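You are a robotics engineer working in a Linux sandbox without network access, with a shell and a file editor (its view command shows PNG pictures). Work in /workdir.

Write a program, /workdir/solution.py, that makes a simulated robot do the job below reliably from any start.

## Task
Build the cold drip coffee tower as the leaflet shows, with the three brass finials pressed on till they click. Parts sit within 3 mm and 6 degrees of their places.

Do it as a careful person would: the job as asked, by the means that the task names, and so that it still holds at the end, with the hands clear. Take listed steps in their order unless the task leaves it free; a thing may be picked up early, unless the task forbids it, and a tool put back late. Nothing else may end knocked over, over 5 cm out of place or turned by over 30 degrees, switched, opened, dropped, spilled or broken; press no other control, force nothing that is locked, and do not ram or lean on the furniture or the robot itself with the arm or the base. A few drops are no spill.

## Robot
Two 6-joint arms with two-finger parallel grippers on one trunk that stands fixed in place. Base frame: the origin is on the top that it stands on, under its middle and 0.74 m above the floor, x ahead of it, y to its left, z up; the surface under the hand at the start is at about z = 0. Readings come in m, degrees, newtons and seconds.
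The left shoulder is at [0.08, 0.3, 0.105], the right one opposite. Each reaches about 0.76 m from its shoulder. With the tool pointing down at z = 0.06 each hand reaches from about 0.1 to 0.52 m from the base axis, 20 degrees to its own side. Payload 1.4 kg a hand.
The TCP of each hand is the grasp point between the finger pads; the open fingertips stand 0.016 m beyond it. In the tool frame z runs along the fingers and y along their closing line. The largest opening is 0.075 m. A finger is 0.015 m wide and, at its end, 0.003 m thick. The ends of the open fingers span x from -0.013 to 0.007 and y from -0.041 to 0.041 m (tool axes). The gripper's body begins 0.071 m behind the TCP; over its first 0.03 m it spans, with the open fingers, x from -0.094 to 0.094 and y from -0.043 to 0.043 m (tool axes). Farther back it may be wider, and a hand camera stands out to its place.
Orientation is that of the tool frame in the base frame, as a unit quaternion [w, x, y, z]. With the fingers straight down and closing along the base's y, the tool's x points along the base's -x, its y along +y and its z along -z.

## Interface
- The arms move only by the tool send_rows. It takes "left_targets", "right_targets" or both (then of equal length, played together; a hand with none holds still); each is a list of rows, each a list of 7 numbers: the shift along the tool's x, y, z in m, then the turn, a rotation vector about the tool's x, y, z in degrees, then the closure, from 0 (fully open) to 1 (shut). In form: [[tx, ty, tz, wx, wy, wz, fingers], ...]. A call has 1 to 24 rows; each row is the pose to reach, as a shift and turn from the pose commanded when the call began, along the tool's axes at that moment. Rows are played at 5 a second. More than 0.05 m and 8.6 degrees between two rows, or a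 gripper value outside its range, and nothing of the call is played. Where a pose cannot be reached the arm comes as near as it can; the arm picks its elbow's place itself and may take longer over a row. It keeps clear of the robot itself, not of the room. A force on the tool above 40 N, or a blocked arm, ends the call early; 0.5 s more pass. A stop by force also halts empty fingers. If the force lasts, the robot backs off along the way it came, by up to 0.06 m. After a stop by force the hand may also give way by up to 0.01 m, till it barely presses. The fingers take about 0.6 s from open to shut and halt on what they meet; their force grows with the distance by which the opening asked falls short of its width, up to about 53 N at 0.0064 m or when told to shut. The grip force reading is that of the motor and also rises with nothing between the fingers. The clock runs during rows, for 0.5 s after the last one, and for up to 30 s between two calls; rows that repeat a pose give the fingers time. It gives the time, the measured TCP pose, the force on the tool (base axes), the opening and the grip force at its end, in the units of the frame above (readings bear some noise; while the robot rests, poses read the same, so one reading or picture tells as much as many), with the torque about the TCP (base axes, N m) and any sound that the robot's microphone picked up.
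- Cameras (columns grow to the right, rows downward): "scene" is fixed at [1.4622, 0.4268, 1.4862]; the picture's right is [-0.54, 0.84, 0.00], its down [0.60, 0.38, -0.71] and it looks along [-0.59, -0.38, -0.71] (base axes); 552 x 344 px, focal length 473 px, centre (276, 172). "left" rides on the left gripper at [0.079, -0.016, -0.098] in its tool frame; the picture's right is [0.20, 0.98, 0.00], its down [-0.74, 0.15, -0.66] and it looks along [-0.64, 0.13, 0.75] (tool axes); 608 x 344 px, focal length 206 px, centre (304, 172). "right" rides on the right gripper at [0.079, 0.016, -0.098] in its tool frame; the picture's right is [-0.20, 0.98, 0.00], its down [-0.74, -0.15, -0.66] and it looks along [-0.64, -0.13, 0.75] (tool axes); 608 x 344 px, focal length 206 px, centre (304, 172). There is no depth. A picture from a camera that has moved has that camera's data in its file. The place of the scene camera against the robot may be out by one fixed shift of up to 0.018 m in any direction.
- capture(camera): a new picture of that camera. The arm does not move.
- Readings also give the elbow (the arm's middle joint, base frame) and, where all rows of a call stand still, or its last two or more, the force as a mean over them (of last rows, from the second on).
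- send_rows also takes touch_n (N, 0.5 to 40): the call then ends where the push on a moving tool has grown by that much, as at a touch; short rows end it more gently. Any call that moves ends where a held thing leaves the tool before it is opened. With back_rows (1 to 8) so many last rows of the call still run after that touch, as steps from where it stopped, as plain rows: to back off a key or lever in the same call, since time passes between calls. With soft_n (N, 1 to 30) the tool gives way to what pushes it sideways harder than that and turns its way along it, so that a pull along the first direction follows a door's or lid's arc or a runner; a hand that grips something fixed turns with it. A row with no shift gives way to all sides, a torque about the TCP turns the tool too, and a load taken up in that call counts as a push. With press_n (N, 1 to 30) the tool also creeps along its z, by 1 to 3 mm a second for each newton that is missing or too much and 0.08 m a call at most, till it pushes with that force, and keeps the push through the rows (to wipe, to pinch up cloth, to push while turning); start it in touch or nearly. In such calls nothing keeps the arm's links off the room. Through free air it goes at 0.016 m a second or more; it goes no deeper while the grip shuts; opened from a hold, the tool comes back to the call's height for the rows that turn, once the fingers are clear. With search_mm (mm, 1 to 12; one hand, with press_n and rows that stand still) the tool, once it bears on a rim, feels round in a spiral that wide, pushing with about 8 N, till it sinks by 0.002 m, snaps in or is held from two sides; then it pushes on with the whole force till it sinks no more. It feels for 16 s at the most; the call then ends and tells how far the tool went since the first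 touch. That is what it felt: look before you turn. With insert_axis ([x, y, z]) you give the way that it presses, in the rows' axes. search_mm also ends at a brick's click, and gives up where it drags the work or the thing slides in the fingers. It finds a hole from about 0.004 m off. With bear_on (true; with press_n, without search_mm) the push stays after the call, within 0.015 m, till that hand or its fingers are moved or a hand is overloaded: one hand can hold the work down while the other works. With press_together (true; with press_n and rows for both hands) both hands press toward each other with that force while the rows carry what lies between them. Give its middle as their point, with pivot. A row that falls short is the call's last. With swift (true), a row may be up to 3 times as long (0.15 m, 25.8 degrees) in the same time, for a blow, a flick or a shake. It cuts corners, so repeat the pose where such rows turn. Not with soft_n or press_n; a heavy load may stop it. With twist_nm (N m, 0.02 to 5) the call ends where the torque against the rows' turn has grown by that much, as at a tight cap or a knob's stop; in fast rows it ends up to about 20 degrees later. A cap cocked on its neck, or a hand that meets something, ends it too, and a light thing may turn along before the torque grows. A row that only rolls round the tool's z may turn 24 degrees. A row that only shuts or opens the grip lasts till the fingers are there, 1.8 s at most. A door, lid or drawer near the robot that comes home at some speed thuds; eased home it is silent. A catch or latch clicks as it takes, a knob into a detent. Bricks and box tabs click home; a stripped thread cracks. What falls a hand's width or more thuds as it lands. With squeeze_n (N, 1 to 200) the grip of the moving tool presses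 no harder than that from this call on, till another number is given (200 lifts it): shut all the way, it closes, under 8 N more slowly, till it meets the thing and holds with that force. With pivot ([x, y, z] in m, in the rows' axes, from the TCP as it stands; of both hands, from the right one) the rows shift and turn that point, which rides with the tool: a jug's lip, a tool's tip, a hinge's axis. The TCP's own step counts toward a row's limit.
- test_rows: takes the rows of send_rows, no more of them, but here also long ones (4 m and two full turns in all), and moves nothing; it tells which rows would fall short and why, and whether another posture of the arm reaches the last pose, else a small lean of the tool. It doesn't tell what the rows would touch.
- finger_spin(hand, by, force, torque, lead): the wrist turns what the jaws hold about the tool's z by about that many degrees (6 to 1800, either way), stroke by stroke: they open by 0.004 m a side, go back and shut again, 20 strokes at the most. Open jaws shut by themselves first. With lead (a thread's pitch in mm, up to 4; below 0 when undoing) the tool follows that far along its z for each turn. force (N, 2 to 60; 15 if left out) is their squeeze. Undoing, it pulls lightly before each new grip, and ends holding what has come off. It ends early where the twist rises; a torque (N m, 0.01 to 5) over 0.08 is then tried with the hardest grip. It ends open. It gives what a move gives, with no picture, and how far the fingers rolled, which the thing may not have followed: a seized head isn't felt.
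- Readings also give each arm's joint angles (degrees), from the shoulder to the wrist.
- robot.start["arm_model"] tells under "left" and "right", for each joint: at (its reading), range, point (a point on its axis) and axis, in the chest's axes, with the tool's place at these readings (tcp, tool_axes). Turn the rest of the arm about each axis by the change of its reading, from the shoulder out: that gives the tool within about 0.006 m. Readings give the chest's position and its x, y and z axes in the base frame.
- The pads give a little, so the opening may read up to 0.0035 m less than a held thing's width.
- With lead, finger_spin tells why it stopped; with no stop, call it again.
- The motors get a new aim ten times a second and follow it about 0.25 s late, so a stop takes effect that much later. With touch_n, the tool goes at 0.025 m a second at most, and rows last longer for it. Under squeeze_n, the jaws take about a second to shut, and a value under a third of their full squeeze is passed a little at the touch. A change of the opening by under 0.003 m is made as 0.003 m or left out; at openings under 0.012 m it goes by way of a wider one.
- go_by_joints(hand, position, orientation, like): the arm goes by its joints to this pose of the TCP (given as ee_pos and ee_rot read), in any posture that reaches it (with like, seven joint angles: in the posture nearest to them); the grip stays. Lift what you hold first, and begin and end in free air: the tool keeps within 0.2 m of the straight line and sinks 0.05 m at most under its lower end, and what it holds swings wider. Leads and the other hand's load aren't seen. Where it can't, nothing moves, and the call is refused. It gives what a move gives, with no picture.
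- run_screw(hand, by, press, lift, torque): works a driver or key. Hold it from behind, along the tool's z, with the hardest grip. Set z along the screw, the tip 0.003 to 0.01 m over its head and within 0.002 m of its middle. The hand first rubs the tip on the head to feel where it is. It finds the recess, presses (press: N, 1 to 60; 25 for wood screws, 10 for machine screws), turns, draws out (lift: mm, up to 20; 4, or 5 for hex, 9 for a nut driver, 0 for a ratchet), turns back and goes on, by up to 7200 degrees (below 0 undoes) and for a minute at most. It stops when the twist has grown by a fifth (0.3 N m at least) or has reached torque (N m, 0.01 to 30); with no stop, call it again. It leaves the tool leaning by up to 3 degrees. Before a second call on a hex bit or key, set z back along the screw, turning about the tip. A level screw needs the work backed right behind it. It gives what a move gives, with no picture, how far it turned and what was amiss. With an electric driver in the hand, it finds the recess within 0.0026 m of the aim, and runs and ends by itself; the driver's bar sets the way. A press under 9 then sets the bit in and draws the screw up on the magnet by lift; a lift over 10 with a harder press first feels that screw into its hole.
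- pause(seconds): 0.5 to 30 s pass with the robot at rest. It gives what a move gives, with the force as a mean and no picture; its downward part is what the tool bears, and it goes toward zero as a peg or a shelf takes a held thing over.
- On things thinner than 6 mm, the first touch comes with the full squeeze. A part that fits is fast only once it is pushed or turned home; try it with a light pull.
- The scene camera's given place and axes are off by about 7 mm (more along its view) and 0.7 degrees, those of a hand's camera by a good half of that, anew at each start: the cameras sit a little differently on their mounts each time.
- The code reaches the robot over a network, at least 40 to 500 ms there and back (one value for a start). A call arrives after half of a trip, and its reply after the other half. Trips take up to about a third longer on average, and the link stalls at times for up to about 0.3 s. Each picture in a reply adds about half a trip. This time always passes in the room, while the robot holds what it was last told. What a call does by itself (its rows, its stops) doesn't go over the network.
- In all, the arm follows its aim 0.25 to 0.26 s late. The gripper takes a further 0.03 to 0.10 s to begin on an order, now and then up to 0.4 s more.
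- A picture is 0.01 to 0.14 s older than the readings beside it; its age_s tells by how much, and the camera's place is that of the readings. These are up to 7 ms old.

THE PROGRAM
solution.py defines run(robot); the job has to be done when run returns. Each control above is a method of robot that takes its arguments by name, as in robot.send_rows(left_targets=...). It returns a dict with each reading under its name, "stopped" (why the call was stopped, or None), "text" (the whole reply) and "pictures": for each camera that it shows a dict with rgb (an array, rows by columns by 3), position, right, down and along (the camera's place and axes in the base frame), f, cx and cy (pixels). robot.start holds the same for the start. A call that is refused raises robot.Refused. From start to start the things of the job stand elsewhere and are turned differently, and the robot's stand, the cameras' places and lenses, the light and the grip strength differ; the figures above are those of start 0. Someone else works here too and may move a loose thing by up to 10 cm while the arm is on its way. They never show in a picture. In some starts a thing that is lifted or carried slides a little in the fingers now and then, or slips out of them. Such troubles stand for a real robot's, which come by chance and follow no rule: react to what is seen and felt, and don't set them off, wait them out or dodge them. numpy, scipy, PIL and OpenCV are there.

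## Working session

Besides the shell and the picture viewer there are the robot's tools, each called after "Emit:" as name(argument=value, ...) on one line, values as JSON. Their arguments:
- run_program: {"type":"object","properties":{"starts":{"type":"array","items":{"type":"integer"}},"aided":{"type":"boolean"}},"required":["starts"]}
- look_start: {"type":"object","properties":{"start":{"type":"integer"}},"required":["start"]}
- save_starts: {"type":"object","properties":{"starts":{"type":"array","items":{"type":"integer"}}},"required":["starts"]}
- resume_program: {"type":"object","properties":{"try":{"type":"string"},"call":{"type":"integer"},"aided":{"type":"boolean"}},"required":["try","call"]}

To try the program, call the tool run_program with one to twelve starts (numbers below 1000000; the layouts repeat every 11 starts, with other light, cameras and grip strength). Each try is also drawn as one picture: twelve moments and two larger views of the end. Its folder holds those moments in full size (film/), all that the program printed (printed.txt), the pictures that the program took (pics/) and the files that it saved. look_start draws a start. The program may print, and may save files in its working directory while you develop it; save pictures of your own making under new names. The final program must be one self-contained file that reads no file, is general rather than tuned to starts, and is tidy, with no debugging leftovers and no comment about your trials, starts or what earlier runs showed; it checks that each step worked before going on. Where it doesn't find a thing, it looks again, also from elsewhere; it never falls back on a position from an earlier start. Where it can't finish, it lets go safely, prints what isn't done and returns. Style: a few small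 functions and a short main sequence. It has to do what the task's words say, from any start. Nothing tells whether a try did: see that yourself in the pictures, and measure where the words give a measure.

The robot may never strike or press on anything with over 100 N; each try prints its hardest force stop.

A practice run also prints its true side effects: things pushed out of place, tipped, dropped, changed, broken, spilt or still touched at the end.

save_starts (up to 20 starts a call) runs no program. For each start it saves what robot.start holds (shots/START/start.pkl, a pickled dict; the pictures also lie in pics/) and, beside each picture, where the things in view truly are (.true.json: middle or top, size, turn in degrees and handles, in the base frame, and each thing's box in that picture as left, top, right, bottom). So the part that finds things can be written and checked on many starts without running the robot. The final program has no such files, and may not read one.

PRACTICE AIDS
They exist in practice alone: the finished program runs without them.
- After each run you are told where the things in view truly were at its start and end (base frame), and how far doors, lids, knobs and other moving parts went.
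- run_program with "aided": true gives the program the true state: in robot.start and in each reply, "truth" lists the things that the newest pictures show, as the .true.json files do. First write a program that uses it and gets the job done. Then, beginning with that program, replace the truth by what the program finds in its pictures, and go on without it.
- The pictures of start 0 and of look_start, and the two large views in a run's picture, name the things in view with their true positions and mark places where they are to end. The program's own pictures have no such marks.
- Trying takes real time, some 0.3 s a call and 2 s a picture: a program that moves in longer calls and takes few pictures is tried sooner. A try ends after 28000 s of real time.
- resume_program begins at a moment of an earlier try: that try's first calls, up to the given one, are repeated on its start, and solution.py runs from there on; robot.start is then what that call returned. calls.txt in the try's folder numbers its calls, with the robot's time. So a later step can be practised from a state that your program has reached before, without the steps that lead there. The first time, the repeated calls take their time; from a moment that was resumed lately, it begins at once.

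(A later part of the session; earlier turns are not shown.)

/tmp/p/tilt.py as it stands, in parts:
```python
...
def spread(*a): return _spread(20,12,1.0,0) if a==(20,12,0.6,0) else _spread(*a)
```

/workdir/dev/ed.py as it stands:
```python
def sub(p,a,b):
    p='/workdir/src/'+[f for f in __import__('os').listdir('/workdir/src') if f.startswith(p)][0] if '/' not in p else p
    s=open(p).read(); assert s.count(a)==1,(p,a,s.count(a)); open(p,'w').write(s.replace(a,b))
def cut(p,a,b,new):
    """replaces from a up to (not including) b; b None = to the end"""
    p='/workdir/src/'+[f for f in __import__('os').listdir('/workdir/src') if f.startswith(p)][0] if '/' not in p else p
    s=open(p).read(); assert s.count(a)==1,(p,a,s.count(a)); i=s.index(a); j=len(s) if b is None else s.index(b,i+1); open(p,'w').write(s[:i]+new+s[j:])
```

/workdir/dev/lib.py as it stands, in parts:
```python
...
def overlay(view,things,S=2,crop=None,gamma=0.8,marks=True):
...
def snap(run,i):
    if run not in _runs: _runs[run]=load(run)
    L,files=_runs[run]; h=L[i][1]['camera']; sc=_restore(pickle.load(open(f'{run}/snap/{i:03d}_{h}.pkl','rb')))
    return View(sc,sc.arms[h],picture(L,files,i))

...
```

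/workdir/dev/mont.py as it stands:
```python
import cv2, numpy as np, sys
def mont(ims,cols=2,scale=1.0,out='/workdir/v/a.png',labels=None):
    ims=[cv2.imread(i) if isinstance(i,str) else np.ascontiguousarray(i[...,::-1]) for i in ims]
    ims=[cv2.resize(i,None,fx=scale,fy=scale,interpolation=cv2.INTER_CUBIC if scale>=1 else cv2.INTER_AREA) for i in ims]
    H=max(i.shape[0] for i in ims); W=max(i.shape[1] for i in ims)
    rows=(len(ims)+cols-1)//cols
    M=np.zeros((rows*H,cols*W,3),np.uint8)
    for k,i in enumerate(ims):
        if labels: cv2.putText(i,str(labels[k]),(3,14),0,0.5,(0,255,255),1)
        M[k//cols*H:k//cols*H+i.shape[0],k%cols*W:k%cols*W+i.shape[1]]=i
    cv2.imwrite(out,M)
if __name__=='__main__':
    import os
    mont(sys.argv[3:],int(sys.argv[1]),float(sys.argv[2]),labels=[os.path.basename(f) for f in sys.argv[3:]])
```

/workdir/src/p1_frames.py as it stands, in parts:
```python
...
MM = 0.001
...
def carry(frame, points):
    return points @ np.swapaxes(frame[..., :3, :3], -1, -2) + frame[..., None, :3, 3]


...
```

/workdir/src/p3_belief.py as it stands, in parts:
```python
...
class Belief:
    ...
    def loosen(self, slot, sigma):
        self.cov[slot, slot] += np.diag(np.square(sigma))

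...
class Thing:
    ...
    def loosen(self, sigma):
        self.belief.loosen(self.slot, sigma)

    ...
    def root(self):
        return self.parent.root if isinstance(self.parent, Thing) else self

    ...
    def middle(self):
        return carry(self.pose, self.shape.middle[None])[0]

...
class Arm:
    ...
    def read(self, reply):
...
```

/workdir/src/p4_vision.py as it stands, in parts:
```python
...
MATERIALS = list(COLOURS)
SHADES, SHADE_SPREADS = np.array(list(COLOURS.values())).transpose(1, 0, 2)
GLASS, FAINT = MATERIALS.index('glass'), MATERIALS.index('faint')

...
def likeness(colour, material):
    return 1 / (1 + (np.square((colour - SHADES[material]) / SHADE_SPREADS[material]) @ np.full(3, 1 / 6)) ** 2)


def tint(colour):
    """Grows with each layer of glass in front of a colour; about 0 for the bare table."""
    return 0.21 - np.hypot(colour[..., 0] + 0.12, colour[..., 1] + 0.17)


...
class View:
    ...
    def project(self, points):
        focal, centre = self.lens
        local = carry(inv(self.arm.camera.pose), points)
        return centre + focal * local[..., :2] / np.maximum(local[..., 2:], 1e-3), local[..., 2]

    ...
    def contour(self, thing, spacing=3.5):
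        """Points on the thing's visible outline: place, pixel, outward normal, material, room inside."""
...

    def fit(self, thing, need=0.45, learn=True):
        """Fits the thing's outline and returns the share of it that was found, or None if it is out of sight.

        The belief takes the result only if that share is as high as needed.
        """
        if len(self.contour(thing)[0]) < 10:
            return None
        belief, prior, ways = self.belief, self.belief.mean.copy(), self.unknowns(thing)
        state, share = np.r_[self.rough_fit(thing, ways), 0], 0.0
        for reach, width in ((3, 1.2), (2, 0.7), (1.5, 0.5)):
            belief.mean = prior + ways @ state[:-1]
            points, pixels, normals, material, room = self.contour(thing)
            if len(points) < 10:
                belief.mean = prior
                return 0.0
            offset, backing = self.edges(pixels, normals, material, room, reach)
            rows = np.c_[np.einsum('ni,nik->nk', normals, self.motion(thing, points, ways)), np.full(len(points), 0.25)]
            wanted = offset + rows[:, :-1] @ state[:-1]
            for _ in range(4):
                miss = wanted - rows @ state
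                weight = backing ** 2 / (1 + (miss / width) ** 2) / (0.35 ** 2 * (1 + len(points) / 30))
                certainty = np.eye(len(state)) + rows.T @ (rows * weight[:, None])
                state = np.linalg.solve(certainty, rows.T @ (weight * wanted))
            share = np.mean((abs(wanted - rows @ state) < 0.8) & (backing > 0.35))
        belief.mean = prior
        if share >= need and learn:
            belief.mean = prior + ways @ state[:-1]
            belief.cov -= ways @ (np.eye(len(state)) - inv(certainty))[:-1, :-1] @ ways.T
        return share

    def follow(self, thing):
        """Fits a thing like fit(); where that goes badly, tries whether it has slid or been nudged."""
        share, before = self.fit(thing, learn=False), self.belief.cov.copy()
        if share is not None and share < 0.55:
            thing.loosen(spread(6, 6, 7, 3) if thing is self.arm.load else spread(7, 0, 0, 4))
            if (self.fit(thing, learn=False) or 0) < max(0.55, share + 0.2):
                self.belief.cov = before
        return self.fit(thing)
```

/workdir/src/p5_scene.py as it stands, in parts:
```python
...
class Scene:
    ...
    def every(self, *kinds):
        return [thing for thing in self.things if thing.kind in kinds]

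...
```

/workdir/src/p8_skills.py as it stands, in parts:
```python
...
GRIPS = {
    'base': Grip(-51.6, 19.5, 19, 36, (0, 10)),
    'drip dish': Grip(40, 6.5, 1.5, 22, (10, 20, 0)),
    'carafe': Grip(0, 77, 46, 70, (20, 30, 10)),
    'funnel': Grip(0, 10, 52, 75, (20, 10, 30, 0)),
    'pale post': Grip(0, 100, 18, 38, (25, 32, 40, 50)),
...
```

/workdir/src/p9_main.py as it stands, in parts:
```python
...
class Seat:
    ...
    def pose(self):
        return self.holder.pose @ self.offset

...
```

```bash
cd /workdir; export OMP_NUM_THREADS=1 OPENBLAS_NUM_THREADS=1; cp -r src /tmp/src_bak5; cat > dev/lock.py <<'EOF'
"""first pick looks with the belief knocked off by OFF mm: python3 dev/lock.py runs kinds patch.."""
exec(open('/workdir/dev/lib.py').read())
import re
def say(*a): pass
def first(v,t): return v.follow(t)
def one(a):
    run,kinds,patch=a
    if patch!='-': exec(open(patch).read(),globals())
    T=open(run+'/say.txt').read(); out=[]; rng=np.random.default_rng(1)
    stop=re.search(r'\[(\d+) \S+ \S+\] (STOPPED|TEXT heard: thud)',T); stop=int(stop.group(1)) if stop else 10**6
    for k,xyz,i,s0 in re.findall(r'choose ([a-z ]+) \[[^\]]*\] \[([^\]]*)\].*\n(?:.*\n)*?\[(\d+) \S+ \S+\] pick \[(\S+)',T):
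        if not any(n in k for n in kinds.split(',')) or int(i)>stop or float(s0.strip(']'))<0.45: continue
        v=snap(run,int(i)); sc=v.scene; a=sc.arms['right']; b=sc.belief
        t=min([t for t in sc.every(k) if t.known],key=lambda t:norm(t.pose[:3,3]-np.array(xyz.split(),float))); at=lambda:(inv(a.pose)@t.pose@[0,0,GRIPS[k].tips*MM,1])[:3]
        t.loosen(spread(1.5,0,0,0)); v.fit(a.fingers); cov=b.cov.copy(); sh=first(v,t) or 0; ref=at(); mean=b.mean.copy(); out.append((k,0,sh,0,run,i))
        for off in (8,14,20,60):
          for rep in range(2):
            b.mean,b.cov=mean.copy(),cov.copy(); ang=rng.uniform(0,7); b.mean[t.root.slot][:2]+=off*MM*np.array([np.cos(ang),np.sin(ang)])
            sh=first(v,t) or 0; out.append((k,off,sh,norm(at()-ref)*1000,run,i))
    return out
if __name__=='__main__':
    import multiprocessing as mp
    runs=[r for a in sys.argv[1].split(',') for r in sorted(glob.glob("runs/"+a+"*")) if os.path.exists(r+"/log.pkl")]
    for patch in sys.argv[3:] or ['-']:
        t0=time.time()
        with mp.Pool(2,maxtasksperchild=1) as p: O=sum(p.map(one,[(r,sys.argv[2],patch) for r in runs],1),[])
        print('==',patch,round(time.time()-t0),'s   right/missed/wrong'); pickle.dump(O,open('/tmp/lock.pkl','wb'))
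        for k in dict.fromkeys(o[0] for o in O):
            s=np.array([o[2] for o in O if o[0]==k and o[1]==0]); line=f'{k[:9]:9s} share min {s.min():.2f} med {np.median(s):.2f}'
            for off in (8,14,20,60):
                A=np.array([o[2:4] for o in O if o[0]==k and o[1]==off]); ok=A[:,0]>=0.45; bad=ok&(A[:,1]>5)
                line+=f' | {off}: {(ok&~bad).sum()}/{(~ok).sum()}/{bad.sum()}'+(f' ({A[bad,0].max():.2f})' if bad.any() else '')
            print(line)
EOF
cat > /tmp/p/brass.py <<'EOF'
BRASS=MATERIALS.index('brass')
def support(inner, outer, material):
    step = np.square(inner - outer) @ np.array([0.06, 0.06, 0.15]) ** -2
    step = np.where(material == GLASS, np.square(np.maximum(tint(inner) - tint(outer), 0) / 0.02), step)
    step = np.where(material == BRASS, np.square(np.maximum(outer[...,1] - np.maximum(inner[...,1],-0.62), 0) / 0.1), step)
    return step / (1 + step) * np.where(material == GLASS, 1, likeness(inner, material))
EOF
time python3 dev/lock.py 024,022 "fin,need,post" - /tmp/p/brass.py
```

```text
== - 25 s   right/missed/wrong
pale post share min 0.57 med 0.96 | 8: 46/0/0 | 14: 33/1/12 (1.00) | 20: 29/2/15 (1.00) | 60: 0/38/8 (1.00)
dark post share min 0.80 med 0.95 | 8: 40/0/2 (0.90) | 14: 25/2/15 (0.97) | 20: 19/3/20 (1.00) | 60: 0/26/16 (0.98)
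finial    share min 0.88 med 1.00 | 8: 41/0/1 (1.00) | 14: 24/0/18 (1.00) | 20: 31/2/9 (1.00) | 60: 0/41/1 (0.93)
needle    share min 0.51 med 0.67 | 8: 10/0/0 | 14: 5/0/5 (0.84) | 20: 5/3/2 (0.52) | 60: 0/10/0
== /tmp/p/brass.py 27 s   right/missed/wrong
pale post share min 0.32 med 0.95 | 8: 42/2/2 (0.73) | 14: 29/5/12 (0.96) | 20: 33/2/11 (1.00) | 60: 0/38/8 (0.97)
dark post share min 0.78 med 0.95 | 8: 39/0/3 (0.88) | 14: 26/0/16 (0.96) | 20: 23/1/18 (1.00) | 60: 0/27/15 (0.99)
finial    share min 0.71 med 1.00 | 8: 41/0/1 (1.00) | 14: 24/1/17 (0.96) | 20: 29/1/12 (1.00) | 60: 0/41/1 (0.89)
needle    share min 0.46 med 0.68 | 8: 10/0/0 | 14: 3/1/6 (0.88) | 20: 4/2/4 (0.64) | 60: 0/10/0
real	0m52.665s
user	1m34.239s
sys	0m1.403s
```

```bash
cd /workdir; export OMP_NUM_THREADS=1 OPENBLAS_NUM_THREADS=1; sed -i 's/out.append((k,off,sh,norm(at()-ref)\*1000,run,i))/out.append((k,off,sh,norm((at()-ref)*[0.7,1.7,0.7])*1000,run,i))/' dev/lock.py
cat > /tmp/p/w6.py <<'EOF'
exec(open('/tmp/p/brass.py').read())
def first(v,t):
    t.root.loosen(spread(6,0,0,3)); s=[v.fit(x) for x in dict.fromkeys([t.root,t])]
    return min(x for x in s if x is not None)
EOF
cat > /tmp/p/w6n.py <<'EOF'
def first(v,t):
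    t.root.loosen(spread(6,0,0,3)); s=[v.fit(x) for x in dict.fromkeys([t.root,t])]
    return min(x for x in s if x is not None)
EOF
time python3 dev/lock.py 024,022 "" - /tmp/p/w6n.py /tmp/p/w6.py
```

```text
== - 56 s   right/missed/wrong
drip dish share min 0.72 med 0.80 | 8: 16/0/0 | 14: 16/0/0 | 20: 14/2/0 | 60: 0/16/0
carafe    share min 0.64 med 0.76 | 8: 16/0/0 | 14: 16/0/0 | 20: 15/1/0 | 60: 0/16/0
funnel    share min 0.47 med 0.88 | 8: 15/1/0 | 14: 14/0/2 (0.59) | 20: 13/3/0 | 60: 0/16/0
pale post share min 0.60 med 0.96 | 8: 46/0/0 | 14: 40/0/6 (1.00) | 20: 39/3/4 (0.68) | 60: 0/26/20 (1.00)
shelf     share min 0.59 med 0.71 | 8: 27/0/1 (0.65) | 14: 24/0/4 (0.67) | 20: 22/0/6 (0.66) | 60: 0/24/4 (0.49)
coffee cy share min 0.66 med 0.71 | 8: 7/0/7 (0.76) | 14: 5/0/9 (0.70) | 20: 5/1/8 (0.76) | 60: 0/14/0
filter    share min 0.80 med 0.93 | 8: 14/0/0 | 14: 14/0/0 | 20: 7/3/4 (0.81) | 60: 0/14/0
spreader  share min 0.92 med 0.94 | 8: 14/0/0 | 14: 14/0/0 | 20: 13/1/0 | 60: 0/14/0
dark post share min 0.79 med 0.95 | 8: 42/0/0 | 14: 31/1/10 (0.98) | 20: 27/2/13 (0.93) | 60: 0/34/8 (0.89)
finial    share min 0.89 med 1.00 | 8: 42/0/0 | 14: 31/0/11 (1.00) | 20: 32/0/10 (1.00) | 60: 1/32/9 (1.00)
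globe     share min 0.57 med 0.62 | 8: 12/0/0 | 14: 11/0/1 (0.67) | 20: 6/0/6 (0.66) | 60: 0/12/0
lid       share min 0.74 med 0.86 | 8: 12/0/0 | 14: 3/0/9 (0.71) | 20: 1/1/10 (0.66) | 60: 0/12/0
needle    share min 0.53 med 0.72 | 8: 10/0/0 | 14: 4/1/5 (0.65) | 20: 6/3/1 (0.61) | 60: 0/10/0multiprocessing.pool.RemoteTraceback: 
"""
Traceback (most recent call last):
  File "/workdir/dev/lock.py", line 19, in one
    sh=first(v,t) or 0; out.append((k,off,sh,norm((at()-ref)*[0.7,1.7,0.7])*1000,run,i))
       ~~~~~^^^^^
  File "<string>", line 3, in first
ValueError: min() iterable argument is empty
"""

The above exception was the direct cause of the following exception:

Traceback (most recent call last):
  File "/workdir/dev/lock.py", line 26, in <module>
    with mp.Pool(2,maxtasksperchild=1) as p: O=sum(p.map(one,[(r,sys.argv[2],patch) for r in runs],1),[])
                                                   ~~~~~^^^^^^^^^^^^^^^^^^^^^^^^^^^^^^^^^^^^^^^^^^^^^
ValueError: min() iterable argument is empty

real	1m32.116s
user	2m45.549s
sys	0m5.640s
```

```bash
cd /workdir; export OMP_NUM_THREADS=1 OPENBLAS_NUM_THREADS=1; sed -i 's/min(x for x in s if x is not None)/min([x for x in s if x is not None],default=0)/' /tmp/p/w6.py /tmp/p/w6n.py; time python3 dev/lock.py 024,022 "" /tmp/p/w6n.py; python3 dev/lock.py 024,022 "fin,nee,post" /tmp/p/w6.py
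```

```text
== /tmp/p/w6n.py 44 s   right/missed/wrong
drip dish share min 0.72 med 0.82 | 8: 16/0/0 | 14: 16/0/0 | 20: 16/0/0 | 60: 0/16/0
carafe    share min 0.67 med 0.77 | 8: 16/0/0 | 14: 16/0/0 | 20: 16/0/0 | 60: 0/16/0
funnel    share min 0.52 med 0.86 | 8: 16/0/0 | 14: 16/0/0 | 20: 15/1/0 | 60: 0/16/0
pale post share min 0.53 med 0.92 | 8: 46/0/0 | 14: 45/0/1 (0.80) | 20: 42/3/1 (0.53) | 60: 0/35/11 (1.00)
shelf     share min 0.62 med 0.71 | 8: 28/0/0 | 14: 28/0/0 | 20: 22/0/6 (0.75) | 60: 0/23/5 (0.48)
coffee cy share min 0.58 med 0.73 | 8: 7/0/7 (0.73) | 14: 11/0/3 (0.74) | 20: 9/0/5 (0.77) | 60: 0/14/0
filter    share min 0.88 med 0.96 | 8: 14/0/0 | 14: 14/0/0 | 20: 14/0/0 | 60: 0/13/1 (0.48)
spreader  share min 0.88 med 0.95 | 8: 14/0/0 | 14: 14/0/0 | 20: 14/0/0 | 60: 0/14/0
dark post share min 0.71 med 0.94 | 8: 42/0/0 | 14: 39/3/0 | 20: 39/3/0 | 60: 0/41/1 (0.47)
finial    share min 0.88 med 0.95 | 8: 42/0/0 | 14: 42/0/0 | 20: 41/1/0 | 60: 1/39/2 (0.46)
globe     share min 0.58 med 0.63 | 8: 12/0/0 | 14: 12/0/0 | 20: 12/0/0 | 60: 0/11/1 (0.51)
lid       share min 0.69 med 0.86 | 8: 11/0/1 (0.50) | 14: 7/0/5 (0.66) | 20: 5/0/7 (0.75) | 60: 0/10/2 (0.51)
needle    share min 0.41 med 0.58 | 8: 8/2/0 | 14: 7/3/0 | 20: 8/1/1 (0.55) | 60: 0/10/0
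== /tmp/p/w6.py 22 s   right/missed/wrong
pale post share min 0.25 med 0.92 | 8: 43/2/1 (0.79) | 14: 43/2/1 (0.47) | 20: 43/3/0 | 60: 0/40/6 (0.97)
dark post share min 0.73 med 0.94 | 8: 42/0/0 | 14: 41/1/0 | 20: 39/3/0 | 60: 0/37/5 (0.92)
finial    share min 0.86 med 0.94 | 8: 42/0/0 | 14: 42/0/0 | 20: 39/3/0 | 60: 0/42/0
needle    share min 0.42 med 0.57 | 8: 8/2/0 | 14: 8/2/0 | 20: 8/2/0 | 60: 0/10/0
real	0m44.425s
user	1m17.413s
sys	0m3.917s
```

```bash
cd /workdir; export OMP_NUM_THREADS=1 OPENBLAS_NUM_THREADS=1; cat > /tmp/q7.py <<'EOF'
exec(open('/workdir/dev/lib.py').read())
import re
ims=[];lab=[]
for run,k in [('runs/024_start25','coffee cylinder'),('runs/024_start28','coffee cylinder'),('runs/024_start26','lid')]:
    T=open(run+'/say.txt').read().split('STEP '+k)[1]; i=int(re.findall(r'\[(\d+) \S+ \S+\] pick',T)[0])
    v=snap(run,i); sc=v.scene; t=sc.every(k)[0]; a=sc.arms['right']; b=sc.belief; v.fit(a.fingers); t.loosen(spread(6,0,0,3)); cov=b.cov.copy(); mean=b.mean.copy(); rng=np.random.default_rng(0); res=[]
    for rep in range(10):
        b.mean,b.cov=mean.copy(),cov.copy(); ang=rng.uniform(0,7); b.mean[t.slot][:2]+=(0.010 if k!='lid' else 0.018)*np.array([np.cos(ang),np.sin(ang)])
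        sh=v.fit(t,need=0.2); p=(inv(a.pose)@t.pose@[0,0,GRIPS[k].tips*MM,1])[:3]*1000; m=v.project(t.middle[None])[0][0]
        res.append((sh,p,overlay(v,[t],3,(m[0]-70,max(m[1]-70,0),m[0]+70,max(m[1]-70,0)+140),0.7)))
    print(run,k,' '.join(f'{s:.2f}{p.round().astype(int)}' for s,p,_ in res))
    res.sort(key=lambda r:r[1][2])
    for r in (res[0],res[5],res[-1]): ims.append(r[2]); lab.append(f'{r[0]:.2f} {r[1].round()}')
mont(ims,3,1,labels=lab)
EOF
python3 /tmp/q7.py
```

```text
runs/024_start25 coffee cylinder 0.65[29  4 57] 0.67[28  5 59] 0.65[28  5 59] 0.60[29  5 58] 0.65[28  5 59] 0.64[28  5 59] 0.67[29  5 57] 0.64[29  5 57] 0.73[29  4 57] 0.72[25  3 64]
runs/024_start28 coffee cylinder 0.74[28  1 54] 0.68[28  1 55] 0.65[24  1 61] 0.67[24  1 61] 0.69[28  1 55] 0.65[24  1 61] 0.72[28  1 54] 0.75[28  1 55] 0.70[28  1 54] 0.65[24  1 61]
runs/024_start26 lid 0.54[33  1 29] 0.61[25  0 43] 0.55[25 -2 42] 0.58[26 -3 41] 0.89[31  0 32] 0.60[26 -3 41] 0.58[33  2 29] 0.87[31  0 32] 0.69[34  2 27] 0.68[24 -4 44]
```

View /workdir/v/a.png

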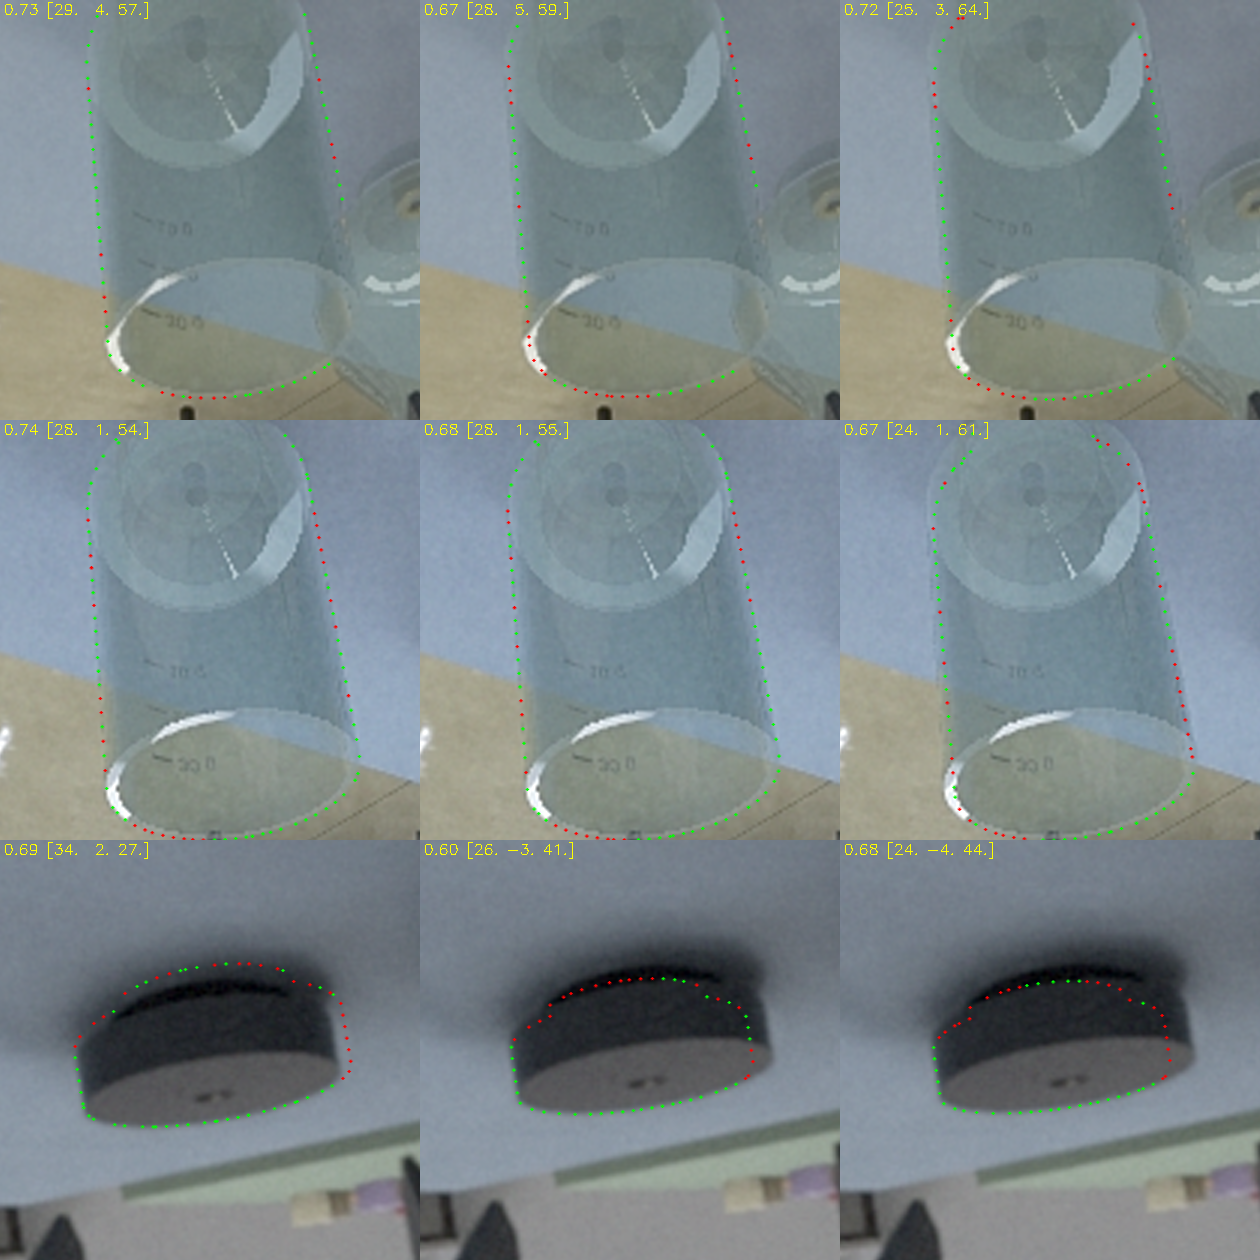

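```bash
cd /workdir; export OMP_NUM_THREADS=1 OPENBLAS_NUM_THREADS=1; cat > /tmp/e1.py <<'EOF'
exec(open('/workdir/dev/ed.py').read())
# vision
sub('p4',"GLASS, FAINT = MATERIALS.index('glass'), MATERIALS.index('faint')","GLASS, FAINT, BRASS, STEEL = map(MATERIALS.index, ('glass', 'faint', 'brass', 'steel'))")
sub('p4',"""    return step / (1 + step) * np.where(material == GLASS, 1, likeness(inner, material))
""","""    facet = (material == BRASS) * np.clip((-0.55 - outer[..., 1]) / 0.2, 0, 1)  # brass on both sides
    return step / (1 + step) * np.where(material == GLASS, 1, likeness(inner, material)) * (1 - facet)
""")
sub('p4',"def fit(self, thing, need=0.45, learn=True):","def fit(self, thing, need=0.45):")
sub('p4',"            share = np.mean((abs(wanted - rows @ state) < 0.8) & (backing > 0.35))\n","            share = np.average((abs(wanted - rows @ state) < 0.8) & (backing > 0.35), weights=1 - 0.7 * (material == STEEL))\n")
sub('p4',"if share >= need and learn:","if share >= need:")
cut('p4',"    def follow(self, thing):",None,'''    def follow(self, thing):
        """Fits a thing that may have been nudged; a wider search counts only where it does clearly better."""
        belief, (mean, cov), trials = self.belief, (self.belief.mean, self.belief.cov), []
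        for width in (0, 8, 11):
            belief.mean, belief.cov = mean.copy(), cov.copy()
            thing.loosen(spread(width, 0, 0, width / 2))
            share = self.fit(thing) or 0
            trials.append((share - 0.12 * bool(width), share, belief.mean, belief.cov))
        _, share, belief.mean, belief.cov = max(trials, key=lambda trial: trial[0])
        return share


''')
EOF
python3 /tmp/e1.py; cat > /tmp/p/v1.py <<'EOF'
def first(v,t):
    v.belief.loosen(slice(v.arm.errors.start,v.arm.errors.start+18),0.15*v.arm.FIXED)
    if t.root is not t: t.root.loosen(spread(5,0,0,2.5))
    n=len(v.contour(t.root)[0]); s=[v.follow(x) for x in dict.fromkeys([t.root,t])]
    if t.kind=='needle' and os.environ.get('V'): print(n,np.round(s,2),end=' ')
    return min(s) if t.kind!='needle' else s[-1]
EOF
V=1 python3 dev/lock.py 024,022 "nee" /tmp/p/v1.py | cut -c1-900;  python3 dev/lock.py 024,022 "" /tmp/p/v1.py
```

```text
0 [0.   0.76] 0 [0.   0.76] 0 [0.   0.72] 0 [0.   0.81] 0 [0.   0.77] 0 [0.   0.73] 0 [0.   0.76] 0 [0.   0.48] 0 [0.   0.07] 0 [0.   0.51] 0 [0.   0.49] 0 [0.   0.62] 0 [0.   0.61] 0 [0.   0.59] 0 [0.   0.75] 0 [0.   0.63] 0 [0.   0.06] 0 [0.   0.29] 0 [0.   0.88] 0 [0.   0.88] 0 [0.   0.87] 0 [0.   0.93] 0 [0.   0.88] 0 [0.   0.87] 0 [0.   0.85] 0 [0.  0.1] 0 [0.  0.2] 0 [0.   0.43] 0 [0.   0.43] 0 [0.  0.5] 0 [0.   0.46] 0 [0.   0.46] 0 [0.   0.61] 0 [0.   0.53] 0 [0.   0.48] 0 [0.   0.05] 0 [0.  0.6] 0 [0.   0.72] 0 [0.   0.73] 0 [0.   0.74] 0 [0.   0.73] 0 [0.   0.79] 0 [0.   0.76] 0 [0.   0.59] 0 [0.   0.04] == /tmp/p/v1.py 5 s   right/missed/wrong
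needle    share min 0.43 med 0.60 | 8: 8/1/1 (0.50) | 14: 8/0/2 (0.46) | 20: 8/0/2 (0.61) | 60: 1/7/2 (0.48)
== /tmp/p/v1.py 130 s   right/missed/wrong
drip dish share min 0.72 med 0.82 | 8: 16/0/0 | 14: 16/0/0 | 20: 16/0/0 | 60: 0/16/0
carafe    share min 0.69 med 0.76 | 8: 16/0/0 | 14: 16/0/0 | 20: 16/0/0 | 60: 6/10/0
funnel    share min 0.48 med 0.87 | 8: 15/1/0 | 14: 14/0/2 (0.59) | 20: 16/0/0 | 60: 1/15/0
pale post share min 0.73 med 0.92 | 8: 46/0/0 | 14: 45/0/1 (0.71) | 20: 44/1/1 (0.64) | 60: 1/34/11 (1.00)
shelf     share min 0.60 med 0.73 | 8: 28/0/0 | 14: 26/0/2 (0.67) | 20: 24/0/4 (0.66) | 60: 3/14/11 (0.65)
coffee cy share min 0.56 med 0.69 | 8: 7/0/7 (0.74) | 14: 8/0/6 (0.70) | 20: 7/0/7 (0.81) | 60: 4/9/1 (0.76)
filter    share min 0.81 med 0.96 | 8: 14/0/0 | 14: 14/0/0 | 20: 14/0/0 | 60: 0/13/1 (0.50)
spreader  share min 0.92 med 0.95 | 8: 14/0/0 | 14: 14/0/0 | 20: 14/0/0 | 60: 3/8/3 (0.65)
dark post share min 0.00 med 0.92 | 8: 34/8/0 | 14: 33/9/0 | 20: 33/9/0 | 60: 2/35/5 (0.54)
finial    share min 0.88 med 0.95 | 8: 42/0/0 | 14: 42/0/0 | 20: 42/0/0 | 60: 12/22/8 (0.63)
globe     share min 0.55 med 0.63 | 8: 12/0/0 | 14: 12/0/0 | 20: 9/0/3 (0.59) | 60: 0/9/3 (0.61)
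lid       share min 0.75 med 0.87 | 8: 12/0/0 | 14: 8/0/4 (0.56) | 20: 5/0/7 (0.65) | 60: 0/6/6 (0.70)
needle    share min 0.45 med 0.61 | 8: 8/1/1 (0.51) | 14: 8/2/0 | 20: 8/1/1 (0.57) | 60: 2/8/0
```

```bash
cd /workdir; export OMP_NUM_THREADS=1 OPENBLAS_NUM_THREADS=1; cat > /tmp/q8.py <<'EOF'
exec(open('/workdir/dev/lib.py').read())
import re
ims=[];lab=[]
for run in ['024_start23','024_start26','024_start28','024_start13','024_start25','024_start29','024_start30','022_start22']:
    run='runs/'+run; T=open(run+'/say.txt').read().split('STEP needle')[1]; i=int(re.findall(r'\[(\d+) \S+ \S+\] pick',T)[0])
    v=snap(run,i); t=v.scene.every('needle')[0]; t.loosen(spread(6,0,0,0)); v.fit(v.arm.fingers); sh=v.fit(t,need=0.1); m=v.project(carry(t.pose,np.array([[0,0,0.105]])))[0][0]
    ims.append(overlay(v,[t],5,(m[0]-35,m[1]-55,m[0]+35,m[1]+35),0.7)); lab.append(f'{run[-2:]} {sh:.2f}')
mont(ims,4,1,labels=lab)
EOF
python3 /tmp/q8.py
```

```text
(no output)
```

View /workdir/v/a.png

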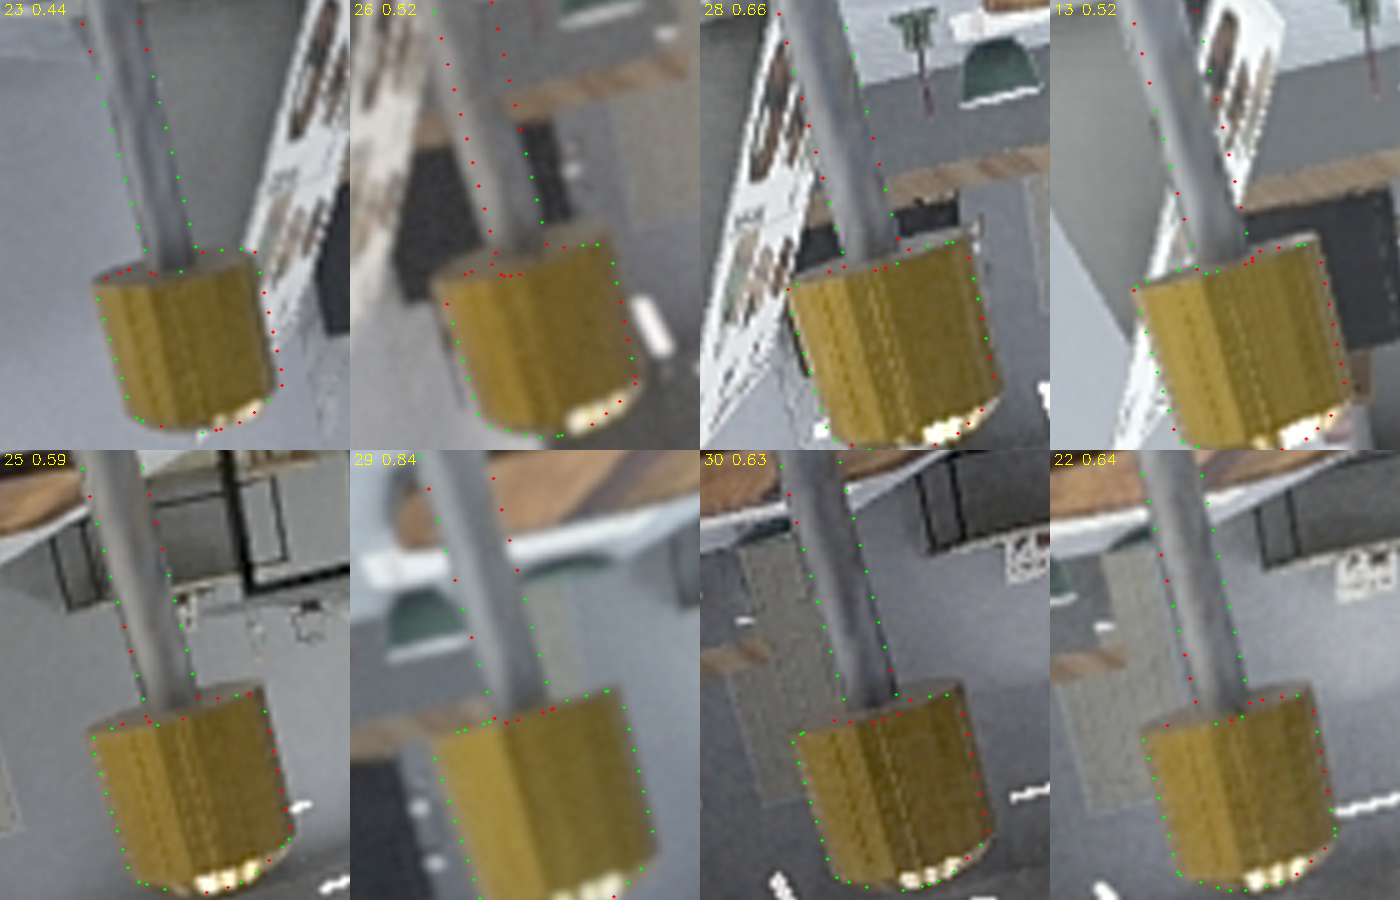

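```bash
cd /workdir; export OMP_NUM_THREADS=1 OPENBLAS_NUM_THREADS=1; cat > /tmp/q9.py <<'EOF'
import re,glob,collections,numpy as np
S=collections.defaultdict(list); D=collections.defaultdict(list); A=collections.defaultdict(list); H=collections.defaultdict(list); P2=collections.defaultdict(list)
for run in sorted(glob.glob('/workdir/runs/024*')+glob.glob('/workdir/runs/023*')):
    T=open(run+'/say.txt').read().split('STOPPED')[0]
    for blk in T.split('STEP ')[1:]:
        name=blk.split('\n')[0].rstrip('123 '); f=lambda s:np.array(s.split(),float)
        for n,m in enumerate(re.findall(r'pick \[([^\]]*)\]',blk.split('pressing')[0])):
            if len(f(m))>1: S[name].append(f(m)[1])
            if n%2: P2[name].append(f(m)[0])
        for m in re.findall(r'down \[[^\]]*\] \[([^\]]*)\][^\n]*\n\[[^\]]*\] (?:after|centre)',blk): D[name].append(np.hypot(*f(m)[:2]))
        for s,m in re.findall(r'after \[([^\]]*)\] \[([^\]]*)\]',blk): A[name].append((np.hypot(*f(m)[:2]),max(f(s)[[1,3]])))
        for s in re.findall(r'hover \[([^\]]*)\]',blk): H[name].append((max(f(s)[[1,3]]),max(f(s)[[0,2]])))
for k in S: print(k,'root',np.sort(S[k])[:12])
for k in D: print(f'{k:16s} down',np.sort(D[k])[-3:].round(1),'after',np.sort([a[0] for a in A[k]])[-3:].round(1),'share',np.sort([a[1] for a in A[k]])[:3],'hover part',np.sort([h[0] for h in H[k]])[:2],'holder',np.sort([h[1] for h in H[k]])[:2],'2nd',np.sort(P2[k])[:2])
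EOF
python3 /tmp/q9.py
```

```text
Traceback (most recent call last):
  File "/tmp/q9.py", line 4, in <module>
    T=open(run+'/say.txt').read().split('STOPPED')[0]
      ~~~~^^^^^^^^^^^^^^^^
FileNotFoundError: [Errno 2] No such file or directory: '/workdir/runs/023_start29/say.txt'
```

```bash
cd /workdir; sed -i "s|+glob.glob('/workdir/runs/023\*')||" /tmp/q9.py; python3 /tmp/q9.py
```

```text
pale post root [0.76 0.78 0.78 0.81 0.83 0.87 0.88 0.89 0.9  0.9  0.91 0.92]
dark post root [0.   0.   0.   0.   0.58 0.87 0.88 0.88 0.91 0.92 0.93 0.93]
finial root [0.74 0.75 0.75 0.77 0.85 0.85 0.87 0.88 0.88 0.89 0.89 0.9 ]
needle root [0. 0. 0. 0. 0. 0. 0. 0. 0. 0. 0. 0.]
drip dish        down [1.2 1.6 1.7] after [0.8 2.3 2.6] share [0.79 0.8  0.81] hover part [0.74 0.79] holder [0.73 0.75] 2nd [0.65 0.7 ]
carafe           down [2.5 2.8 3. ] after [1.1 1.1 1.5] share [0.74 0.81 0.82] hover part [0.68 0.68] holder [0.6  0.65] 2nd [0.62 0.67]
funnel           down [0.7 1.5 1.6] after [2.2 2.3 3.1] share [0.73 0.76 0.8 ] hover part [0.8 0.8] holder [0.77 0.8 ] 2nd [0.48 0.58]
pale post        down [1.8 1.9 2.1] after [1.5 1.6 2. ] share [0.84 0.87 0.89] hover part [0.65 0.66] holder [0.7  0.71] 2nd [0.04 0.67]
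lower shelf      down [0.9 1.2 1.8] after [0.6 0.7 1.4] share [0.79 0.79 0.85] hover part [0.69 0.84] holder [0.61 0.67] 2nd [0.6  0.62]
coffee cylinder  down [1.4 1.4 2.4] after [0.7 1.2 1.7] share [0.77 0.78 0.79] hover part [0.77 0.78] holder [0.68 0.72] 2nd [0.57 0.69]
filter           down [1.3 1.4 1.4] after [1.  1.1 1.2] share [0.93 0.96 0.97] hover part [0.91 0.91] holder [0.81 0.85] 2nd [0.97 0.97]
spreader         down [1.3 1.5 2.8] after [1.  1.4 1.7] share [0.85 0.89 0.92] hover part [0.65 0.78] holder [0.6  0.69] 2nd [0.82 0.88]
dark post        down [1.2 1.2 1.3] after [2.  2.  2.2] share [0.89 0.93 0.93] hover part [0.74 0.77] holder [0.59 0.7 ] 2nd [0.75 0.85]
upper shelf      down [0.6 0.9 1.1] after [0.8 1.2 4.7] share [0.81 0.81 0.85] hover part [0.59 0.78] holder [0.78 0.79] 2nd [0.68 0.71]
finial           down [1.9 4.3 5.7] after [1.8 2.5 5.2] share [0.57 0.77 0.78] hover part [0.69 0.69] holder [0.72 0.73] 2nd [0.65 0.8 ]
globe            down [1.6 1.8 2.3] after [1.7 1.8 2.8] share [0.64 0.64 0.68] hover part [0.55 0.6 ] holder [0.53 0.67] 2nd [0.64 0.65]
lid              down [0.8 0.9 1.2] after [0.5 0.9 1.1] share [0.82 0.86 0.9 ] hover part [0.74 0.79] holder [0.71 0.72] 2nd [0.4  0.58]
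needle           down [1.4 1.5 1.8] after [0.9 1.3 1.4] share [0.76 0.78 0.81] hover part [0.76 0.84] holder [0.81 0.82] 2nd [0.42 0.46]
```

```bash
cd /workdir; sed -n 170,200p runs/024_start27/say.txt | cut -c1-150; grep -A40 "STEP finial 2" runs/024_start29/say.txt | cut -c1-110 | head -24
```

```text
[481 801s 630r] STEP upper shelf
[483 808s 632r] choose shelf [43.      1.1774  1.102 ] [ 0.3186 -0.4958  0.    ] 0
[486 814s 635r] pick [0.75] [ 2.5 -2.1 33.1 -6.1 -2.3  4.4]
[488 816s 636r] pick [0.68] [-0.7  2.3  7.9  2.3  5.  -5.6]
[492 821s 637r] closed 0.0359 [ 0.5 -0.1 -1.2  2.5  1.   0.1]
[494 822s 639r] lifted 0.0352 [0.48] [  0.3  -1.   -0.6  12.7 -73.2 -59.3]
[499 837s 656r] hover [0.   0.52 0.78 0.59] [ 6.2 -0.2 31.1] 14.1 sd [0.3 0.3 0.3] lag [-0.4 -0.2 -0.6 -0.2 -0.6 -0.1]
[504 841s 662r] near [0.   0.83 0.49 0.8 ] [-0.5  3.3 25.2] 11.9 sd [0.3 0.3 0.3] lag [-0.1 -0.2 -0.6 -0.3 -0.3 -0. ]
[509 845s 667r] near [0.   0.63 0.36 0.84] [ 1.3  0.8 24.7] 12.2 sd [0.3 0.2 0.3] lag [-0.1 -0.1 -0.5 -0.5 -0.2  0.2]
[513 847s 671r] near [0.   0.6  0.18 0.75] [-1.1  0.1 25.7] 12.3 sd [0.3 0.2 0.3] lag [-0.2  0.1 -0.6 -0.3 -0.4 -0. ]
[516 851s 677r] down [0.   0.57 0.46 0.62] [ 7.9 10.6 16.8] 10.4 sd [0.3 0.3 0.3] lag [-0.5  1.2  1.3  3.5 -1.  -0.4]
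[527 868s 702r] near [0.   0.6  0.74 0.65] [ 1.3  0.6 24.2] 9.8 sd [0.5 0.2 0.3] lag [-0.2  0.1 -0.6 -0.2 -0.5 -0.4]
[532 871s 708r] near [0.   0.63 0.62 0.7 ] [-0.6 -1.6 26.3] 10.5 sd [0.5 0.2 0.3] lag [-0.1 -0.3 -0.2 -0.8 -0.2 -0.1]
[535 874s 715r] down [0.   0.84 0.69 0.83] [0.5 0.7 2.1] 2.2 sd [0.4 0.2 0.3] lag [-0.7  0.   0.2 -0.  -0.7 -0.3]
[539 878s 719r] after [0.   0.81 0.36 0.26] [ 3.4  3.2 -1.6] 1.4 sd [1.9 0.5 1. ] lag [-0.6 -0.1 -0.1 -0.  -0.4 -0.2]
[539 878s 719r] STEP finial 1
[540 885s 721r] choose finial [55.      1.0461  0.9448] [ 0.1716 -0.6939  0.0221] 0
[544 893s 725r] pick [1.   0.97] [-1.2 -4.5 44.4 -0.5  7.   7.7]
[546 894s 730r] pick [0.93 0.9 ] [-0.3 -0.8 17.2  6.4  5.  -4.8]
[550 899s 732r] closed 0.0202 [ 0.5  0.8  1.   4.6 -3.6 -0.4]
[552 901s 734r] lifted 0.0202 [0.91] [-0.1 -0.3 -0.5 12.5 -5.9  1.1]
[558 916s 747r] hover [0.85 0.69 0.65 0.5 ] [-3.2 -2.8 21.2] 2.3 sd [0.7 0.4 0.2] lag [-0.5 -0.1 -0.5  0.2 -0.6 -0.5]
[563 920s 751r] near [0.9  0.94 0.71 0.64] [-1.7  0.2 12.1] 0.5 sd [0.5 0.2 0.2] lag [-0.6  0.2 -0.6 -0.2 -0.4 -0.2]
[568 923s 755r] near [0.96 0.91 0.75 0.91] [-0.5  0.3 13.9] 0.3 sd [0.5 0.2 0.1] lag [-0.2 -0.1 -0.1 -0.4 -0.2 -0.4]
[571 926s 760r] down [0.94 0.85 0.65 0.8 ] [1.7 0.5 1.5] 0.8 sd [0.4 0.2 0.1] lag [-0.3 -0.2  0.2 -0.2 -0.2 -0.2]
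[575 930s 764r] after [0.8  0.94 0.72 0.79] [2.2 1.1 1.2] 0.5 sd [0.3 0.2 0.2] lag [-0.5 -0.  -0.2  0.5 -0.3 -0.2]
[575 930s 765r] pressing [50.     28.8751  0.7771]
[578 934s 767r] pick [0.97 0.  ] [-2.1 -1.  41.1  1.   3.8 -0.7]
[580 936s 769r] pick [0.88 0.  ] [-1.4 -1.2 15.9  5.2  0.8 -3.3]
[582 939s 771r] closed 0.0203 [ 1.4  0.1  0.8  1.7 -5.1 -4.1]
[583 940s 773r] press 5 [-0.2, -1.1, 5.5] [ 339.8 -329.6  306.2] [-14.1 -19.9  88.1  68.3  71.5 -22. ] [-0.3  0.8  1.2  3.7  0.5 -0.2]
[578 831s 693r] STEP finial 2
[580 838s 696r] choose finial [55.      1.0598  0.968 ] [ 0.3123 -0.6882  0.0209] 1
[584 845s 700r] pick [1.   0.91] [-1.  -3.5 42.9 10.2  2.9  8.1]
[586 847s 701r] pick [0.85 0.95] [-1.8 -0.6 17.7 -1.6  9.9 -4.1]
[588 850s 703r] closed 0.0203 [ 0.  -0.1 -1.6 -0.5 -4.   0.8]
[590 851s 704r] lifted 0.0203 [0.9] [-0.8 -0.5  0.5 -0.  -4.7 -0.1]
[595 865s 714r] hover [0.84 0.72 0.98 0.  ] [ 1.5  2.5 22.5] 1.1 sd [2.8 0.6 0.3] lag [ 0.   0.1 -0.4 -0.2  0.
[599 874s 722r] hover2 [0.82 0.8  0.77 0.77] [ 0.1  4.2 22.5] 1.8 sd [0.6 0.3 0.2] lag [ 0.   0.  -0.4 -0.2  0
[603 877s 725r] near [0.8  0.6  0.85 0.  ] [ 0.9  0.7 13.5] 0.0 sd [2.  0.4 0.2] lag [-0.1  0.3 -0.7  0.1 -0. 
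[607 879s 728r] near [0.78 0.7  0.9  0.  ] [ 1.7 -1.3 13.4] 0.2 sd [2.4 0.4 0.2] lag [-0.2 -0.1 -0.8  0.3 -0.1
[610 880s 731r] near [0.8  0.62 0.92 0.  ] [-0.2 -0.8 13.8] 0.6 sd [2.5 0.5 0.2] lag [ 0.  -0.4 -0.3 -0.2  0.1
[613 883s 735r] down [0.79 0.71 0.75 0.  ] [ 1.2 -4.   9. ] 2.2 sd [2.5 0.5 0.2] lag [ 0.   0.1  0.6  0.6 -0.3
[623 898s 751r] near [0.79 0.78 0.81 0.  ] [ 1.8  2.8 14.3] 0.0 sd [2.5 0.5 0.2] lag [-0.  -0.4  0.  -0.5  0.1
[628 901s 754r] near [0.83 0.77 0.87 0.91] [-3.1  2.1 14.8] 0.1 sd [0.5 0.3 0.2] lag [-0.2 -0.3 -0.2 -0.1 -0.3
[631 902s 757r] near [0.8  0.82 0.87 0.  ] [-0.7  3.  14.2] 1.0 sd [2.  0.4 0.2] lag [-0.  -0.2 -0.2 -0.4  0. 
[634 905s 762r] down [0.95 0.76 0.58 0.  ] [ 4.5 -2.5  9. ] 2.5 sd [2.4 0.5 0.2] lag [0.4 0.4 0.4 1.5 0.1 0. ]
[641 910s 770r] near [0.91 0.69 0.81 0.82] [-1.3  4.9 15.1] 0.7 sd [0.6 0.3 0.2] lag [-0.  -0.3 -0.4 -0.5  0. 
[644 911s 773r] near [0.91 0.64 0.81 0.  ] [ 0.1  2.9 13. ] 0.3 sd [2.1 0.4 0.2] lag [-0.1 -0.  -0.1 -0.5  0.2
[647 914s 777r] down [0.77 0.8  0.49 0.  ] [ 4.2 -3.   8.7] 2.5 sd [2.5 0.5 0.2] lag [ 0.3  0.4  0.2  1.3 -0.1
[654 919s 784r] near [0.91 0.68 0.68 0.  ] [-0.9  3.5 14.3] 0.1 sd [2.5 0.5 0.2] lag [ 0.3 -0.1 -0.6 -0.1  0.4
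[658 921s 787r] near [0.93 0.77 0.85 0.  ] [-0.7  3.8 13.7] 0.2 sd [2.5 0.5 0.2] lag [-0.3  0.  -0.3 -0.4 -0.1
[661 923s 790r] near [0.9  0.73 0.85 0.  ] [-2.2  4.  14.4] 0.3 sd [2.5 0.5 0.2] lag [-0.2 -0.1 -0.5 -0.3 -0. 
[664 925s 794r] down [0.94 0.7  0.7  0.  ] [0.9 1.1 9. ] 2.9 sd [2.5 0.5 0.2] lag [ 0.   0.2  0.4  0.9 -0.5 -0
[670 929s 801r] near [0.82 0.77 0.83 0.  ] [-3.6  2.9 13.1] 0.2 sd [2.5 0.5 0.2] lag [ 0.2  0.  -0.6 -0.1  0. 
```

```bash
cd /workdir; export OMP_NUM_THREADS=1 OPENBLAS_NUM_THREADS=1; cat > /tmp/q10.py <<'EOF'
exec(open('/workdir/dev/lib.py').read())
ims=[];lab=[]
for run,calls in [('024_start29',(595,599,603,628,644,658)),('024_start27',(609,610,614,619,641,665))]:
  for i in calls:
    v=snap('runs/'+run,i); sc=v.scene; R=sc.arms['right']; t=R.load; h=[x for x in sc.things if x.built=='upper shelf'][0]; v.fit(R.fingers); v.fit(h); n=len(v.contour(t)[0]); sh=v.fit(t,need=0.1) or 0; m=v.project(t.middle[None])[0][0]
    d=(inv(R.pose)@v.arm.camera.pose)[:3,3]; ims.append(overlay(v,[t,R.fingers,h],5,(m[0]-35,m[1]-35,m[0]+35,m[1]+35),0.7)); lab.append(f'{i} n{n} {sh:.2f} {(d*1000).round().astype(int)}')
mont(ims,4,1,labels=lab)
EOF
python3 /tmp/q10.py
```

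```text
(no output)
```

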